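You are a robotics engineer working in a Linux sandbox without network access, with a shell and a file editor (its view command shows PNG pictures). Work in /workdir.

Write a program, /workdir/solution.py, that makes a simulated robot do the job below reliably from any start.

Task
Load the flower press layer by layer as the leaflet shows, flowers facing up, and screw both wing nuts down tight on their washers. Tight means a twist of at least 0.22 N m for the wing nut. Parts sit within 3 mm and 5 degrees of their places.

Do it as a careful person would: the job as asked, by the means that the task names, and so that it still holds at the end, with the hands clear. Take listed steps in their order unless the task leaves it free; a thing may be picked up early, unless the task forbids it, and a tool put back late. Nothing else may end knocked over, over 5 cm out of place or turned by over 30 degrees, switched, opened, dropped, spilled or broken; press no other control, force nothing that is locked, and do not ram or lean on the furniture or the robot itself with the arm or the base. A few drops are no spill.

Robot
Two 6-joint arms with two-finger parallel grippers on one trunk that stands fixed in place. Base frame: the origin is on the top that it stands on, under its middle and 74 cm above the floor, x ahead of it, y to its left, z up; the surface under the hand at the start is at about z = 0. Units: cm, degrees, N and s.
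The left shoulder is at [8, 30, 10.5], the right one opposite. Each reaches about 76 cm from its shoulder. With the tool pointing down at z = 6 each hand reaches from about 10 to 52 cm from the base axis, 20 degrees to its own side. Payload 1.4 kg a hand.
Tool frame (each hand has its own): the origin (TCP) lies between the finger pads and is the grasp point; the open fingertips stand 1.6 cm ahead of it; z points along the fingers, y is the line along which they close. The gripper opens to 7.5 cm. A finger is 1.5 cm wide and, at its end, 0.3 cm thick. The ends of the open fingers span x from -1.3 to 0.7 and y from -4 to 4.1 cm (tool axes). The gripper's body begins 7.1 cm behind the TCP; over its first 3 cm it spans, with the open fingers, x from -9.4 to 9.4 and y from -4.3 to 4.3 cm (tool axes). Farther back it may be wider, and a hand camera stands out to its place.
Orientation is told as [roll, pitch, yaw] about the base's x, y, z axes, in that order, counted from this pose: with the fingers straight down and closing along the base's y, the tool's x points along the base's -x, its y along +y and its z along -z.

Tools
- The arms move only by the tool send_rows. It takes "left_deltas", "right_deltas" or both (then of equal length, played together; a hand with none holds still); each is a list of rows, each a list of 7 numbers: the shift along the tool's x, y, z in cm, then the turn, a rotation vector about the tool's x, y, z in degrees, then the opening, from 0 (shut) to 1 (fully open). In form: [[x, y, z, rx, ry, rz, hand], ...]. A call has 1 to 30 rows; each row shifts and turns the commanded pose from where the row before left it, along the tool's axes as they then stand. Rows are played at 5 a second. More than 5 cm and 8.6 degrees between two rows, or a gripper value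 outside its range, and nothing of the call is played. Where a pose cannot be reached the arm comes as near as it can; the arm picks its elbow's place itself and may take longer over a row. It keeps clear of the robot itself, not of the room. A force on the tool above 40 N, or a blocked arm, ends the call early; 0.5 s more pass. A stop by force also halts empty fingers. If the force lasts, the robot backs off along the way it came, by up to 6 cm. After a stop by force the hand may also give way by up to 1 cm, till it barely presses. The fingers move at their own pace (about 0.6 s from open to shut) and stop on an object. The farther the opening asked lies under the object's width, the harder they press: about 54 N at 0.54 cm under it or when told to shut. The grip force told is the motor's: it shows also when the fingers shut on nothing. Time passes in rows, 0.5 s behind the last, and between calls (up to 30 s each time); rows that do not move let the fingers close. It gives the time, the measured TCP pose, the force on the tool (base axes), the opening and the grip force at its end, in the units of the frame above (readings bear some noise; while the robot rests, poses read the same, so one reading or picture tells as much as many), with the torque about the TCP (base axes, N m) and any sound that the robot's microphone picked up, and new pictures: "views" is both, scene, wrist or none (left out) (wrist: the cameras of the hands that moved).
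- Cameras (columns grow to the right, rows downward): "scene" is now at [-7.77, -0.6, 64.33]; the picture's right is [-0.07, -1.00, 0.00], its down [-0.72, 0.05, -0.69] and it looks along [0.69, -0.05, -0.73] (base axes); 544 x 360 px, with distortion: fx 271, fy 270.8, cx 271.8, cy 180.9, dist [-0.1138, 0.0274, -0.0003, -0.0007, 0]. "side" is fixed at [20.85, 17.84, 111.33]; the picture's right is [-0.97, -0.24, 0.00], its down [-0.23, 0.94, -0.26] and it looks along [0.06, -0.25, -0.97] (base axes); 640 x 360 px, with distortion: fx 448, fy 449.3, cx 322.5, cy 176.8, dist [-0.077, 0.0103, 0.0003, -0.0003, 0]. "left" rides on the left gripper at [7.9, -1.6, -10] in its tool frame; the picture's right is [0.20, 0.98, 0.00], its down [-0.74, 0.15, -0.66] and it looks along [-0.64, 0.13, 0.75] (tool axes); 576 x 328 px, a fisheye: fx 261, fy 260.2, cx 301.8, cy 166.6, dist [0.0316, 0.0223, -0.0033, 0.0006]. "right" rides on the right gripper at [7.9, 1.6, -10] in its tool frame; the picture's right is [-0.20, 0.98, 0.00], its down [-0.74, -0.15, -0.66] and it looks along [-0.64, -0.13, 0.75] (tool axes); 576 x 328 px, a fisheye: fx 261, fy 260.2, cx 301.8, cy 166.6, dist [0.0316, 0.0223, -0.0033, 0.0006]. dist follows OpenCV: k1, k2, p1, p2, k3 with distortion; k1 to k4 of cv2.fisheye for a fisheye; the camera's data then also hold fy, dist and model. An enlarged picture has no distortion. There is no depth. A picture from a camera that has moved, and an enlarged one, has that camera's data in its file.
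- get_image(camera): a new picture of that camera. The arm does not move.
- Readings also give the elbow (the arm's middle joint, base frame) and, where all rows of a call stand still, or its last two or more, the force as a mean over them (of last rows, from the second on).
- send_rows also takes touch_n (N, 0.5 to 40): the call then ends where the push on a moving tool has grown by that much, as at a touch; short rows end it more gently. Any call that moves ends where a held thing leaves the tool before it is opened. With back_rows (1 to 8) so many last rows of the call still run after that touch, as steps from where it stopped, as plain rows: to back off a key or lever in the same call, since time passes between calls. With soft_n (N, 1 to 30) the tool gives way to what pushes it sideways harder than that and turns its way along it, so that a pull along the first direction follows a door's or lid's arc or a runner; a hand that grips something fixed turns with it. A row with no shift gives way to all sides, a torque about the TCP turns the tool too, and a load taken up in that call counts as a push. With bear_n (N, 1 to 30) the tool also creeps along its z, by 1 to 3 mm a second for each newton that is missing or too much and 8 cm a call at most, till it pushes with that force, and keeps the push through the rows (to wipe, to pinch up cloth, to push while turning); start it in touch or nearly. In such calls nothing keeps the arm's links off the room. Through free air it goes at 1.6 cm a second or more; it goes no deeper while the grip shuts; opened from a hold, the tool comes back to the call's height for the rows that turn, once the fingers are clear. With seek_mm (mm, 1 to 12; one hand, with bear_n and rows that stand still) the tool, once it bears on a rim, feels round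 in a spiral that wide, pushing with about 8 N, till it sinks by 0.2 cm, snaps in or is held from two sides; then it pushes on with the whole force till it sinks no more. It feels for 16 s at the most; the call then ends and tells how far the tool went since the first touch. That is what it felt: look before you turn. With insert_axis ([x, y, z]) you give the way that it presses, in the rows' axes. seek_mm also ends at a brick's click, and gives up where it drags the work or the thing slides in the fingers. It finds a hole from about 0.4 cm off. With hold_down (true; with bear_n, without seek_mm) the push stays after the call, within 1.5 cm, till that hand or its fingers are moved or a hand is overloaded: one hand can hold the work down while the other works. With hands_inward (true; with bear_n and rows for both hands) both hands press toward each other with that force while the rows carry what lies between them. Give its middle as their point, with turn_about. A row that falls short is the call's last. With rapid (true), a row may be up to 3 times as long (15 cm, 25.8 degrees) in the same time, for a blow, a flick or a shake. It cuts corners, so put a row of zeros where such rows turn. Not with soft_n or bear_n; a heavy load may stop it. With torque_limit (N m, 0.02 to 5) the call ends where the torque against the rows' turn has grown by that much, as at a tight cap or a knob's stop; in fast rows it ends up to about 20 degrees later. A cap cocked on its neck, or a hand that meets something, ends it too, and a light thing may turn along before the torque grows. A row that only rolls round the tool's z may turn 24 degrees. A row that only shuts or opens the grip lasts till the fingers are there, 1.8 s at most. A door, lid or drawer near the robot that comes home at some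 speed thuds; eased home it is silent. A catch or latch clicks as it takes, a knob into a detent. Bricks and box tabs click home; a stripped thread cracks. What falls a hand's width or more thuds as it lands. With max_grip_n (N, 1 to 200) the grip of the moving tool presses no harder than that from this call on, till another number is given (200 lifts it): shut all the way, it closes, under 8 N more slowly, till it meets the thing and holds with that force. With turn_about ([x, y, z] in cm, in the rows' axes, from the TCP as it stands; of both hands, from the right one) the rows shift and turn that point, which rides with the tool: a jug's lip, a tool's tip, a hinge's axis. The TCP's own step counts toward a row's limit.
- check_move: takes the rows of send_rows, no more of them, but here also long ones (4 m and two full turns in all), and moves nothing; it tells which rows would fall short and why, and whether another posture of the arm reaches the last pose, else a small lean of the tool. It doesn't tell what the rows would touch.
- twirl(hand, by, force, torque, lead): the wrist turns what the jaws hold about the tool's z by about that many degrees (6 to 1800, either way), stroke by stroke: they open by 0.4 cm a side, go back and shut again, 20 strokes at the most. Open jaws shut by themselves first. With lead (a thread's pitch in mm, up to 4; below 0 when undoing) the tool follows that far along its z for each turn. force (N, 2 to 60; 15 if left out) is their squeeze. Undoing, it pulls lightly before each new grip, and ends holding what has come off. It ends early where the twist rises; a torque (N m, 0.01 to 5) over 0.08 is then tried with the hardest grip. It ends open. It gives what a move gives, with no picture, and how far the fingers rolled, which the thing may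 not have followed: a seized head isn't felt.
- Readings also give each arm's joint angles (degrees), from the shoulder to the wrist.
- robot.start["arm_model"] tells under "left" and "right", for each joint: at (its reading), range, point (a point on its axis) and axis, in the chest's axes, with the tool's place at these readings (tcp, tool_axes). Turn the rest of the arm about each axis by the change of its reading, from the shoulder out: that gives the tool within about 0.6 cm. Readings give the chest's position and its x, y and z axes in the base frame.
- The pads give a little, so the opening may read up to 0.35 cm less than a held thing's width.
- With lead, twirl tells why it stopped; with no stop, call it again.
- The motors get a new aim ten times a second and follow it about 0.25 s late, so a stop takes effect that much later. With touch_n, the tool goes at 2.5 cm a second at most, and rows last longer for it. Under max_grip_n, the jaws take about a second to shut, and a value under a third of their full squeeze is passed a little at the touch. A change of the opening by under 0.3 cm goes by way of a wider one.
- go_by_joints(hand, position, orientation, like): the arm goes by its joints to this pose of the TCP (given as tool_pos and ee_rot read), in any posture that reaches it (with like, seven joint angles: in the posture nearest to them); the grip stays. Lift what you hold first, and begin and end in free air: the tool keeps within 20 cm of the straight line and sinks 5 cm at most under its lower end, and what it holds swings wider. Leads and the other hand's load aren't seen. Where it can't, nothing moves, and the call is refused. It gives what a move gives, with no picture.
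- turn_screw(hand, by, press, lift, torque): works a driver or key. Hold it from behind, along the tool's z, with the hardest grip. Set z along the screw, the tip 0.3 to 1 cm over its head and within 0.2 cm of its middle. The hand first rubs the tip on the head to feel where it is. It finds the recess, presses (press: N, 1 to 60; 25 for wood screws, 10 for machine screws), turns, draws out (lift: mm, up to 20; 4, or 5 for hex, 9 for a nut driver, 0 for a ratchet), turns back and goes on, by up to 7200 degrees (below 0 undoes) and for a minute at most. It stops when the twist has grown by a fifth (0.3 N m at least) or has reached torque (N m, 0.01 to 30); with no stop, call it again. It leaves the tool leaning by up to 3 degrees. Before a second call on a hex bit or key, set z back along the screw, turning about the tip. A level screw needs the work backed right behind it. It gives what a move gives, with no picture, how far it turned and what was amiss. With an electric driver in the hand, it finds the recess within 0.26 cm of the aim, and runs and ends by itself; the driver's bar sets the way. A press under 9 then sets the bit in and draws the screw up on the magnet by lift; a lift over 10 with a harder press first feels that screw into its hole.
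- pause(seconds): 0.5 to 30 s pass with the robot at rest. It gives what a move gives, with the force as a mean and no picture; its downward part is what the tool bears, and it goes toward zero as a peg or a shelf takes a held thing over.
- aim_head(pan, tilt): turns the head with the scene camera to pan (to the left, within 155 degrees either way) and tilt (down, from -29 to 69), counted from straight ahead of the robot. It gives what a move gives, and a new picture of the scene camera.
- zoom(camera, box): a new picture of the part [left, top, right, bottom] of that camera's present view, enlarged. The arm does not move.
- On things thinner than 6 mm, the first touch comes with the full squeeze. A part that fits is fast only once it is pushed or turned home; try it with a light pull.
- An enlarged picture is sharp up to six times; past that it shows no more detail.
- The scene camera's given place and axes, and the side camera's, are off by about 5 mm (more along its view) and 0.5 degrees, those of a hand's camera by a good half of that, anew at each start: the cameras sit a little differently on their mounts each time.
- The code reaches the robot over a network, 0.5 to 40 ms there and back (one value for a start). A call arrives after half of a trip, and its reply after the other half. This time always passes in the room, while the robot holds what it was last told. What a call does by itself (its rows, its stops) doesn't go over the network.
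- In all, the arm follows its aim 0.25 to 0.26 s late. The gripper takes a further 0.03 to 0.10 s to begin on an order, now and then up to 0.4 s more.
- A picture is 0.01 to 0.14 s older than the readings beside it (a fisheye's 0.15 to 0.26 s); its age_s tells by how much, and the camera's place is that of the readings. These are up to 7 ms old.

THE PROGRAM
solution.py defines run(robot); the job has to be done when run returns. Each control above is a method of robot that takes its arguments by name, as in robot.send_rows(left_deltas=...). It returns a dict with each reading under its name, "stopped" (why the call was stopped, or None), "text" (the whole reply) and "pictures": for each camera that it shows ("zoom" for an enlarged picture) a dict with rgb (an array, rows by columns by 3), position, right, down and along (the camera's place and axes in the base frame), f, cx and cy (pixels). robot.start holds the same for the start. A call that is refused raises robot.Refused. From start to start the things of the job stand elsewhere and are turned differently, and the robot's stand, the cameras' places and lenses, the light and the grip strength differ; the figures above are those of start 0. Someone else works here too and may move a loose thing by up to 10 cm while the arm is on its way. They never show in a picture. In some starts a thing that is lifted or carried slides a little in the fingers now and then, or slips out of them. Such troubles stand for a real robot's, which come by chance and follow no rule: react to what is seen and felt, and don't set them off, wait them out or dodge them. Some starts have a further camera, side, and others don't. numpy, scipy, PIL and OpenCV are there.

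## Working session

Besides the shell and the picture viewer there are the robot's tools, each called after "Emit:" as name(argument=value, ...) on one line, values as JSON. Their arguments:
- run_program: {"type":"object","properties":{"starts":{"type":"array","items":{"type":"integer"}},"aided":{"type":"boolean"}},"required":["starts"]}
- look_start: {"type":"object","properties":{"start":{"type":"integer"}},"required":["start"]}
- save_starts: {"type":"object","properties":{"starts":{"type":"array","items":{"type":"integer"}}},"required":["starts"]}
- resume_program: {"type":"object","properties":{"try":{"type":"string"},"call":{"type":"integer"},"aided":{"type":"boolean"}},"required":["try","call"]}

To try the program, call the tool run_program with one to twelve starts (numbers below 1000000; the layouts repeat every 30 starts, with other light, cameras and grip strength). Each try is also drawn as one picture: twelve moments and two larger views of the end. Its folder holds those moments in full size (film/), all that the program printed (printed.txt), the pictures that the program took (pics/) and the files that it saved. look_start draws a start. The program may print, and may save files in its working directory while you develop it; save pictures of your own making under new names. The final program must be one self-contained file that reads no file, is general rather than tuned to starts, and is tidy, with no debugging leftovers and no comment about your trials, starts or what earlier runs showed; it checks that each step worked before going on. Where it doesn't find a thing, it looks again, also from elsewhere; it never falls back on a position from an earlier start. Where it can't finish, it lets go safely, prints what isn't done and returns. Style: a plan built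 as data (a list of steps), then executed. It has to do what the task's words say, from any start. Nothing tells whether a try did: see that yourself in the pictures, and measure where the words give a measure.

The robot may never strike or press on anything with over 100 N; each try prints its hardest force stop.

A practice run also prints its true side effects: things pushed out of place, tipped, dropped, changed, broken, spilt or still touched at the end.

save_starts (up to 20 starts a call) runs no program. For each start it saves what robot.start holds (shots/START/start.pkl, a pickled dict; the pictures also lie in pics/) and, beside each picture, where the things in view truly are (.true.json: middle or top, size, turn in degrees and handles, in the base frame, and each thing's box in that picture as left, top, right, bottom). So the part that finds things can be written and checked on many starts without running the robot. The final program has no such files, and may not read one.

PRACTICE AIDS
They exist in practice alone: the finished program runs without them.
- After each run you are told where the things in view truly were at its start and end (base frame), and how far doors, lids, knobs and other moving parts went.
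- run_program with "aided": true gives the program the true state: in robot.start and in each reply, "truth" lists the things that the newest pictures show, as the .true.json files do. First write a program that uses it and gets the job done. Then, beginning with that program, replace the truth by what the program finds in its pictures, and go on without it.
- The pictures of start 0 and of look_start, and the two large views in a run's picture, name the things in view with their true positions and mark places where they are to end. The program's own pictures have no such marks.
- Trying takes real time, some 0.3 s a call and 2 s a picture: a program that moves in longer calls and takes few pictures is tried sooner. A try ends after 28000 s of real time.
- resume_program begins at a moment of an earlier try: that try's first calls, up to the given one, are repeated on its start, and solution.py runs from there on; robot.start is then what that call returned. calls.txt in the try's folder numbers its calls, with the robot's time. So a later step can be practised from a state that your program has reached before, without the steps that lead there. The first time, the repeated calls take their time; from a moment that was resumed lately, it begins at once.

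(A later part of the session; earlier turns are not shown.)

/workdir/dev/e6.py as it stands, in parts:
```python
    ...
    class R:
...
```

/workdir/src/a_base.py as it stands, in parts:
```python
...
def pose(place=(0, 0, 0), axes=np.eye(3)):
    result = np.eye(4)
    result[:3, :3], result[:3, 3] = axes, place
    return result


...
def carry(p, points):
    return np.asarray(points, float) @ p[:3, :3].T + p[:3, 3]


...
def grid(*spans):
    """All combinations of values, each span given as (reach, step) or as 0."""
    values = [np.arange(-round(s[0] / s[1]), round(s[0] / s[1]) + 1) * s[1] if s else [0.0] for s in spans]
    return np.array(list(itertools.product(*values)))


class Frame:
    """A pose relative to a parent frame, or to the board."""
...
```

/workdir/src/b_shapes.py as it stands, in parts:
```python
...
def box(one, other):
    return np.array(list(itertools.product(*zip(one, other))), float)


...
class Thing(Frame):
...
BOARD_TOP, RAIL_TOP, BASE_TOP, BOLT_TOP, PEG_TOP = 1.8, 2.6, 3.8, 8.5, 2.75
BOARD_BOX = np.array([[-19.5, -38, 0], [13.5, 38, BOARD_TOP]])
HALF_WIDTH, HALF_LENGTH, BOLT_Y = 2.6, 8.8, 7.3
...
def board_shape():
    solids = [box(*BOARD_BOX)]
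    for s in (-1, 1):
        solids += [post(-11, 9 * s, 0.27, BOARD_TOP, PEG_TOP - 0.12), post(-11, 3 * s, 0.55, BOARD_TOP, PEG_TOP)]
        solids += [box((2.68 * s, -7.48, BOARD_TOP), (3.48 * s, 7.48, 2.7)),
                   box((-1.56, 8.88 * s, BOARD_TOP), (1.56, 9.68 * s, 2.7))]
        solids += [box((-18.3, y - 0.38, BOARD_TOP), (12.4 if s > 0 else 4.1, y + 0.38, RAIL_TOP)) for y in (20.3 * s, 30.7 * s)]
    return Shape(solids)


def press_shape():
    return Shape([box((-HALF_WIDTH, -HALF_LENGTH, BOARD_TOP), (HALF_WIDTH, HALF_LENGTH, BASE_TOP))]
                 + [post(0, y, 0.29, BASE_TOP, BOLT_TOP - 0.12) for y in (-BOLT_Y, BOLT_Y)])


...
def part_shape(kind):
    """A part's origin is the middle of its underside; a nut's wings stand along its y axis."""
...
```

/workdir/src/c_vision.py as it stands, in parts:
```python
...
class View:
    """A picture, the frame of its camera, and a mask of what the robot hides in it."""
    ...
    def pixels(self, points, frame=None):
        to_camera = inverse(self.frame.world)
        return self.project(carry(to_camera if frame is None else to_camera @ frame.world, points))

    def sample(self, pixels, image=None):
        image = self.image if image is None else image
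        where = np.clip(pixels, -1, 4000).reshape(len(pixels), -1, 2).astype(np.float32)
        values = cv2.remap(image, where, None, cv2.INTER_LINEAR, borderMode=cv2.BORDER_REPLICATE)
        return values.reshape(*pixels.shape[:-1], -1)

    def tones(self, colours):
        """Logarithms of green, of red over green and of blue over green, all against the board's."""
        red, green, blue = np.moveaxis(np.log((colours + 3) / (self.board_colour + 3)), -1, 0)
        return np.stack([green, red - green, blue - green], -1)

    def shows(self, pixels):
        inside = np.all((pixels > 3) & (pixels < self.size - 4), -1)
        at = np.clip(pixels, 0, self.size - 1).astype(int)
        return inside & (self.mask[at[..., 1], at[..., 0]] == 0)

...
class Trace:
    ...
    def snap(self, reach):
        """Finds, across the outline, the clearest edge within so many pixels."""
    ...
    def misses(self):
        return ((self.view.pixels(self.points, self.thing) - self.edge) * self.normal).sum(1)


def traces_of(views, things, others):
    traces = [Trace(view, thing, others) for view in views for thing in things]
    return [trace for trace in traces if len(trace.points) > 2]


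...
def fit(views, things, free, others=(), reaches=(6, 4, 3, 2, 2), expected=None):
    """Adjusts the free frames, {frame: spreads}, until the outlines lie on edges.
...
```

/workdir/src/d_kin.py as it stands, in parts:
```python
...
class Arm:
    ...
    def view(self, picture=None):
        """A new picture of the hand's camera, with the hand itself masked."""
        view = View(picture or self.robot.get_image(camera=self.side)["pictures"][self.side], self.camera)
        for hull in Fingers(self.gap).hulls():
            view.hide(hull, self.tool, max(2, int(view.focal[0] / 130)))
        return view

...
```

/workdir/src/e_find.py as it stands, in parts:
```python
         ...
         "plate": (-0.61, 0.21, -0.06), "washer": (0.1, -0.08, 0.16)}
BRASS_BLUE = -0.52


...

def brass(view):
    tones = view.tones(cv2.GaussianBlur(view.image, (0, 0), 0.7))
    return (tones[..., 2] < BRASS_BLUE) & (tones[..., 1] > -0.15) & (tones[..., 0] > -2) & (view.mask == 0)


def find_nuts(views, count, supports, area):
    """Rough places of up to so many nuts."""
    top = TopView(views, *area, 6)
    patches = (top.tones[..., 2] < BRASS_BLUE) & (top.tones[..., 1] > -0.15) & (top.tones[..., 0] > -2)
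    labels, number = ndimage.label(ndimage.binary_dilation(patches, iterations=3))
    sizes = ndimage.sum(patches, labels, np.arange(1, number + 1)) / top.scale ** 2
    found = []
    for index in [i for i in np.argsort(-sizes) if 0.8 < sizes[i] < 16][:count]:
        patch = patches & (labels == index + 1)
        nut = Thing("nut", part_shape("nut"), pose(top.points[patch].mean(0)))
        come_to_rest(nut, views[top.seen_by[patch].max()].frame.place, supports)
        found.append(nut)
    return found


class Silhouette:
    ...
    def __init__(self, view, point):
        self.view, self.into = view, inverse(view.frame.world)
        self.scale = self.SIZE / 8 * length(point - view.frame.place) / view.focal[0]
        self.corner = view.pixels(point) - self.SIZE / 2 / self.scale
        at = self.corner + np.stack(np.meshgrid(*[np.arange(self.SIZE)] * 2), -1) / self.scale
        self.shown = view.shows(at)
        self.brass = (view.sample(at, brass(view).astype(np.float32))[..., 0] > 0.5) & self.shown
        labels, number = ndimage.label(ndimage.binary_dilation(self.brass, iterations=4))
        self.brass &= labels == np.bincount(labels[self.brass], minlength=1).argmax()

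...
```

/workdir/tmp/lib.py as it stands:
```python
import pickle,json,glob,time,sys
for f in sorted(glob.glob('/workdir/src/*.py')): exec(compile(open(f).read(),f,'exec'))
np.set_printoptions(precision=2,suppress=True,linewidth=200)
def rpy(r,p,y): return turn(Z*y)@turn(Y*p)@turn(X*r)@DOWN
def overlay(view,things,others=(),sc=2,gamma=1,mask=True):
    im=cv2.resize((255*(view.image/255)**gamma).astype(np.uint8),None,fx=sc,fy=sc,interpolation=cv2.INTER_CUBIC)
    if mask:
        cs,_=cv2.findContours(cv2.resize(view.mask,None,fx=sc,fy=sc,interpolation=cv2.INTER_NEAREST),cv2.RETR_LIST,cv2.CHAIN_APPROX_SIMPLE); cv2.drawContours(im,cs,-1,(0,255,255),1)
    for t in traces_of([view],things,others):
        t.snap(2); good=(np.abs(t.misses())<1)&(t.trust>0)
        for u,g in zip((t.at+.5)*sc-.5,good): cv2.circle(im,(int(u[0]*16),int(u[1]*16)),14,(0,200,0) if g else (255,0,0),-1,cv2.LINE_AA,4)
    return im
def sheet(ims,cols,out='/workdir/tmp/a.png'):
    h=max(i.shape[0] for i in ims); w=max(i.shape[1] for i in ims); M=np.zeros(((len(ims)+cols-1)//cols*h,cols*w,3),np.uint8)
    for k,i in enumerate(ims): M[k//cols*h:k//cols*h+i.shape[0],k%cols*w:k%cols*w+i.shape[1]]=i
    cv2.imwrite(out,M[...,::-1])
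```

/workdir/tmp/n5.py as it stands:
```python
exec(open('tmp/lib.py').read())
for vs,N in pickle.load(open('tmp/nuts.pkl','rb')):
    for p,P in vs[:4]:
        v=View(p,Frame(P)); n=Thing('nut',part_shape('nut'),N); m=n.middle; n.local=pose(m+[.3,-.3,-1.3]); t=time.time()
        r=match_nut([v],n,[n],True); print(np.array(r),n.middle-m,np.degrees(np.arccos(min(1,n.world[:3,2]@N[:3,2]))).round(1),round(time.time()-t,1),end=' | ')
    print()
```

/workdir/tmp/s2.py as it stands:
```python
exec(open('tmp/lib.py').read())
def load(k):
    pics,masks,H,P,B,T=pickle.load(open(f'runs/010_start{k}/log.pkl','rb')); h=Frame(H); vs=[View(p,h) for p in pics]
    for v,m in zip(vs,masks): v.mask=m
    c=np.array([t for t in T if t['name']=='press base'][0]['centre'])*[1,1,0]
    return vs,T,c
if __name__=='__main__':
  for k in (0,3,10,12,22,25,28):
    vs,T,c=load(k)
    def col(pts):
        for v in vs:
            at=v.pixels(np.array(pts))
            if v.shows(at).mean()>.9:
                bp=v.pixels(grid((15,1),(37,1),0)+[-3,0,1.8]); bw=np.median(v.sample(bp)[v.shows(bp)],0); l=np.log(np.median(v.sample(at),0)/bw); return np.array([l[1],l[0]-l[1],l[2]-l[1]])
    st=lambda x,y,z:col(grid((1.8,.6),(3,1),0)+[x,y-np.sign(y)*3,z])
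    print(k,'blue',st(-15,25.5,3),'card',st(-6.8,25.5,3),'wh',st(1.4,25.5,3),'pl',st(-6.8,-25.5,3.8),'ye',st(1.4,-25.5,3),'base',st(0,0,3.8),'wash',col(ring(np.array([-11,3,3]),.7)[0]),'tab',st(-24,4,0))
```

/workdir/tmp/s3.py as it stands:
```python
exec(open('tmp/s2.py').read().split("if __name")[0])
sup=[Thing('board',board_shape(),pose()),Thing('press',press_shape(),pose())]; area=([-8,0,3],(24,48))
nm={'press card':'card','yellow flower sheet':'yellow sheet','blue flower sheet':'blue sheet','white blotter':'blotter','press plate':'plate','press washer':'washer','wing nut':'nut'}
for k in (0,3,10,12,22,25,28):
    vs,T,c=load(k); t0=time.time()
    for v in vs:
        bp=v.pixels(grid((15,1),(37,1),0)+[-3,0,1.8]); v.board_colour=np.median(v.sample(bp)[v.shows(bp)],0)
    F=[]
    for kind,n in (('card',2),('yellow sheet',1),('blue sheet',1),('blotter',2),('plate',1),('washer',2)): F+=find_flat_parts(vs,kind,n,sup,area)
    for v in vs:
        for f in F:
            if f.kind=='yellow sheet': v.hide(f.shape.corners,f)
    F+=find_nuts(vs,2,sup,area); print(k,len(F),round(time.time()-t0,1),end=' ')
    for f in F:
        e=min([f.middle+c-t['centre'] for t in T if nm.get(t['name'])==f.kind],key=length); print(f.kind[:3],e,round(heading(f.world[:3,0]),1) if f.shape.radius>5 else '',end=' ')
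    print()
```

```bash
cd /workdir && cat > tmp/s4.py <<'E'
exec(open('tmp/s2.py').read().split("if __name")[0])
for vs,N in pickle.load(open('tmp/nuts.pkl','rb')):
    t=[]
    for p,P in vs:
        v=View(p,Frame(P)); im=np.zeros(v.mask.shape,np.uint8)
        for so in part_shape('nut').solids: cv2.fillConvexPoly(im,cv2.convexHull(v.pixels(carry(N,so)).astype(np.int32)),1)
        t.append(v.tones(v.image)[cv2.erode(im,np.ones((5,5)))>0])
    print(*np.percentile(np.vstack(t),[2,10,50,90,98],axis=0).T)
D=[]
for k in (0,3,10,12,22,25,28):
    vs,T,c=load(k); v=vs[0]
    bp=v.pixels(grid((15,1),(37,1),0)+[-3,0,1.8]); v.board_colour=np.median(v.sample(bp)[v.shows(bp)],0)
    print(k,v.board_colour,*np.percentile(v.tones(v.sample(v.pixels(grid(0,(8,.2),(.4,.1))+[-2.6,0,3.2]))),[2,50,98],axis=0).T)
    D.append(vs)
def kit():
    th=[Thing('press',press_shape(),pose())]
    for x,y,t in [(-15,25.5,'card'),(-6.8,25.5,'card'),(1.4,25.5,'card'),(9.6,25.5,'card'),(-15,-25.5,'card'),(-6.8,-25.5,'plate'),(1.4,-25.5,'card')]: th.append(Thing('s',part_shape(t),pose([x,y,2.6])))
    return th+[Thing('w',part_shape('washer'),pose([-11,y,2.75])) for y in(-3,3)]
th=kit(); b=Thing('board',board_shape(),pose()); R={}
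for vs in D:
    h=vs[0].frame; fit(vs,th,{h:[1]*6},th+[b],(3,2,2,2))
    for t in traces_of(vs,[b],th+[b]):
        t.snap(3); m=t.misses(); P=t.points
        for name,sel,d in (('x0top',(P[:,0]<-19.4)&(P[:,2]>1.7),X),('x0bot',(P[:,0]<-19.4)&(P[:,2]<.01),X),('x1',(P[:,0]>13.4)&(P[:,2]>1.7),X),('y+',(P[:,1]>37.9)&(P[:,2]>1.7),Y),('y-',(P[:,1]<-37.9)&(P[:,2]>1.7),Y)):
            sel=sel&(t.trust>.3)
            if sel.sum()>10: g=((t.view.pixels(P[sel]+.1*d)-t.at[sel])*t.normal[sel]).sum(1)*10; R.setdefault(name,[]).append(np.median(-m[sel]/g))
for k,v in R.items(): print(k,np.array(v))
E
python tmp/s4.py
```

```text
[-1.31 -1.08 -0.66 -0.31 -0.07] [0.06 0.13 0.17 0.2  0.31] [-1.42 -1.12 -0.94 -0.67 -0.27]
[-1.27 -1.05 -0.61 -0.31 -0.06] [0.05 0.12 0.18 0.24 0.36] [-1.96 -1.21 -0.91 -0.52 -0.23]
[-0.98 -0.7  -0.46 -0.09  0.28] [-0.01  0.11  0.16  0.2   0.23] [-1.09 -0.97 -0.85 -0.56 -0.05]
[-1.17 -0.88 -0.49 -0.07  0.41] [-0.12  0.1   0.21  0.28  0.38] [-1.81 -1.15 -0.87 -0.3   0.03]
[-1.25 -0.81 -0.35 -0.04  0.04] [0.15 0.18 0.21 0.28 0.4 ] [-1.72 -1.17 -0.99 -0.82 -0.51]
[-1.21 -1.03 -0.62 -0.23 -0.01] [0.09 0.15 0.22 0.28 0.38] [-1.94 -1.27 -0.98 -0.59 -0.26]
0 [197.98 181.68 154.54] [-1.32 -1.08 -0.77] [0.22 0.28 0.35] [-0.57 -0.36 -0.22]
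3 [240.2  210.17 169.05] [-1.34 -1.03 -0.81] [0.22 0.29 0.34] [-0.57 -0.38 -0.24]
10 [207.81 178.91 140.3 ] [-1.69 -1.29 -1.  ] [0.24 0.34 0.45] [-0.96 -0.49 -0.32]
12 [189.85 169.06 144.79] [-1.3  -1.12 -0.81] [0.22 0.29 0.36] [-0.56 -0.39 -0.26]
22 [226.94 197.04 160.15] [-1.47 -1.1  -0.84] [0.23 0.3  0.4 ] [-0.71 -0.39 -0.25]
25 [192.36 180.96 151.82] [-1.38 -1.14 -0.86] [0.22 0.3  0.39] [-0.72 -0.39 -0.23]
28 [233.56 215.24 187.55] [-1.67 -1.22 -0.96] [0.25 0.32 0.41] [-0.67 -0.41 -0.28]
x0top [0.01 0.   0.01 0.02 0.01 0.02 0.01 0.01 0.01 0.02 0.01 0.02 0.01 0.02]
x0bot [-0.36  0.19  0.18  0.18 -0.35 -0.34  0.17  0.18  0.18  0.18  0.12  0.14 -0.33 -0.33]
x1 [-0.09 -0.1  -0.11 -0.11 -0.09 -0.08 -0.1  -0.08 -0.11 -0.1  -0.14 -0.12 -0.1  -0.1 ]
y+ [-0.11 -0.11 -0.11 -0.11 -0.11 -0.11 -0.1 ]
y- [0.07 0.03 0.03 0.03 0.03 0.06 0.04]
```

```bash
cd /workdir && ls src dev && python - <<'E'
s=open('src/b_shapes.py').read()
s=s.replace("BOARD_BOX = np.array([[-19.5, -38, 0], [13.5, 38, BOARD_TOP]])","BOARD_BOX = np.array([[-19.49, -37.93, 0], [13.4, 37.93, BOARD_TOP]])")
s=s.replace("    solids = [box(*BOARD_BOX)]\n","    slab = box(*BOARD_BOX)\n    slab[::2, :2] -= 0.17 * np.sign(slab[::2, :2])\n    solids = [slab]\n")
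open('src/b_shapes.py','w').write(s)
s=open('src/e_find.py').read()
s=s.replace("BRASS_BLUE = -0.52\n","")
s=s.replace('''def brass(view):
    tones = view.tones(cv2.GaussianBlur(view.image, (0, 0), 0.7))
    return (tones[..., 2] < BRASS_BLUE) & (tones[..., 1] > -0.15) & (tones[..., 0] > -2) & (view.mask == 0)
''','''def is_brass(tones):
    green, red, blue = np.moveaxis(tones, -1, 0)
    return (blue < np.minimum(-0.45, -2.2 * red)) & (red > -0.15) & (green > -2)
''')
s=s.replace("patches = (top.tones[..., 2] < BRASS_BLUE) & (top.tones[..., 1] > -0.15) & (top.tones[..., 0] > -2)","patches = is_brass(top.tones)")
s=s.replace("self.brass = (view.sample(at, brass(view).astype(np.float32))[..., 0] > 0.5) & self.shown","self.brass = is_brass(view.tones(view.sample(at, cv2.GaussianBlur(view.image, (0, 0), 0.8)))) & self.shown")
open('src/e_find.py','w').write(s)
s=open('tmp/s3.py').read()
s=s.replace("    F=[]\n","    fit(vs,sup,{vs[0].frame:[1]*6},sup,(3,2,2,2)); F=[]\n")
open('tmp/s3.py','w').write(s)
E
python tmp/s3.py; python tmp/n5.py
```

```text
dev:
core0.py
e1.py
e2.py
e3.py
e4.py
e5.py
e6.py
vis0.py

src:
a_base.py
b_shapes.py
c_vision.py
d_kin.py
e_find.py
f_place.py
0 11 3.5 car [0.03 0.01 0.  ] 0.1 car [-0.01 -0.11 -0.  ] -0.3 yel [ 0.01 -0.04 -0.  ] 0.0 blu [-0.    0.01 -0.  ] -0.0 blo [0.   0.02 0.  ] -0.0 blo [ 0.04  0.03 -0.  ] -0.1 pla [-0.02 -0.03  0.  ] -0.0 was [ 0.04 -0.02 -0.03]  was [ 0.02 -0.02 -0.03]  nut [-0.07 -0.02 -0.02]  nut [-0.04  0.04 -0.02]  
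3 11 3.1 car [0.02 0.02 0.  ] 0.0 car [ 0.   -0.02 -0.  ] -0.0 yel [ 0.   -0.02 -0.  ] -0.0 blu [-0.01  0.01 -0.  ] -0.0 blo [0.03 0.03 0.  ] 0.0 blo [0.   0.02 0.  ] -0.0 pla [-0.01 -0.01 -0.  ] 0.1 was [ 0.01 -0.01 -0.03]  was [ 0.02 -0.01 -0.03]  nut [-0.02  0.04  0.38]  nut [-0.06 -0.01 -0.02]  
10 11 3.5 car [ 0.01  0.04 -0.  ] -0.0 car [-0.   -0.01 -0.  ] 0.0 yel [-0.01 -0.03 -0.  ] -0.0 blu [-0.01  0.02 -0.  ] -0.1 blo [ 0.02  0.04 -0.  ] -0.0 blo [ 0.    0.03 -0.  ] -0.1 pla [-0.01 -0.01 -0.  ] 0.1 was [ 0.   -0.01 -0.03]  was [ 0.02 -0.01 -0.03]  nut [-0.08  0.01 -0.02]  nut [-0.06 -0.02 -0.02]  
12 11 3.2 car [0.02 0.02 0.  ] 0.0 car [ 0.   -0.01 -0.  ] -0.0 yel [-0.01 -0.03 -0.  ] 0.0 blu [-0.01  0.02 -0.  ] -0.1 blo [ 0.02  0.04 -0.  ] -0.1 blo [-0.    0.03 -0.  ] -0.1 pla [-0.01 -0.01 -0.  ] 0.1 was [ 0.01 -0.02 -0.03]  was [ 0.03 -0.01 -0.03]  nut [-0.13 -0.13  0.48]  nut [-0.01  0.03 -0.02]  
22 11 3.2 car [ 0.02  0.03 -0.  ] 0.0 car [-0.   -0.02 -0.  ] -0.0 yel [-0.01 -0.02 -0.  ] -0.0 blu [-0.01 -0.   -0.  ] -0.0 blo [0.02 0.03 0.  ] -0.0 blo [-0.01  0.01  0.  ] -0.1 pla [-0.01 -0.01 -0.  ] 0.1 was [ 0.01 -0.01 -0.03]  was [ 0.03 -0.01 -0.03]  nut [-0.1   0.01 -0.02]  nut [-0.01  0.08 -0.02]  
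25 10 3.1 car [0.04 0.01 0.  ] 0.1 car [-0.   -0.08 -0.  ] -0.2 yel [-0.01 -0.03 -0.  ] 0.0 blu [ 0.  0. -0.] -0.1 blo [ 0.01  0.01 -0.  ] -0.1 blo [ 0.07  0.02 -0.  ] -0.0 pla [-0.02 -0.02 -0.  ] 0.0 was [ 0.02 -0.02 -0.03]  was [ 0.03 -0.01 -0.03]  nut [-0.14  0.1  -0.02]  
28 11 3.0 car [ 0.01  0.02 -0.  ] 0.0 car [-0.   -0.01 -0.  ] -0.0 yel [ 0.01 -0.02 -0.  ] -0.1 blu [-0.01  0.01 -0.  ] -0.0 blo [0.03 0.03 0.  ] -0.0 blo [-0.    0.02  0.  ] -0.0 pla [-0.01 -0.01 -0.  ] 0.1 was [ 0.01 -0.01 -0.03]  was [ 0.02 -0.01 -0.03]  nut [-0.02  0.02 -0.02]  nut [-0.12 -0.03 -0.02]  
[0.86 0.92] [ 0.   -0.09  0.13] 1.9 0.4 | [0.81 0.93] [-0.04 -0.02  0.05] 1.8 0.3 | [0.91 0.76] [ 0.16 -0.04 -0.27] 0.5 0.3 | [0.86 0.95] [-0.03 -0.04  0.05] 1.8 0.4 | 
[0.82 0.81] [ 0.   -0.03 -0.06] 0.3 0.3 | [0.72 0.77] [ 0.03 -0.01 -0.05] 0.2 0.3 | [0.87 0.91] [ 0.05  0.03 -0.12] 0.7 0.4 | [0.87 0.86] [-0.   -0.02 -0.03] 0.3 0.3 | 
[0.8  0.96] [-0.01 -0.09  0.15] 0.1 0.4 | [0.84 0.94] [ 0.01  0.01 -0.02] 0.4 0.3 | [0.85 0.85] [ 0.07 -0.01 -0.12] 0.2 0.3 | [0.78 0.81] [ 0.06  0.07 -0.1 ] 0.5 0.3 | 
[0.69 0.8 ] [ 0.   -0.01 -0.02] 0.3 0.3 | [0.86 0.9 ] [ 0.02 -0.   -0.03] 0.7 0.3 | [0.86 0.82] [ 0.02  0.01 -0.05] 0.4 0.3 | [0.83 0.86] [ 0.01 -0.05 -0.06] 0.3 0.4 | 
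[0.88 0.89] [ 0.01 -0.07  0.13] 0.2 0.4 | [0.89 0.83] [-0.02 -0.    0.03] 0.9 0.4 | [0.88 0.8 ] [ 0.02  0.   -0.04] 0.5 0.3 | [0.9  0.78] [ 0.01  0.02 -0.03] 0.7 0.3 | 
[0.7  0.77] [ 0.   -0.05 -0.1 ] 0.8 0.3 | [0.89 0.87] [ 0.03 -0.01 -0.04] 0.5 0.3 | [0.86 0.83] [ 0.05  0.02 -0.09] 0.3 0.3 | [0.86 0.83] [ 0.01 -0.03 -0.04] 0.4 0.3 | 
```

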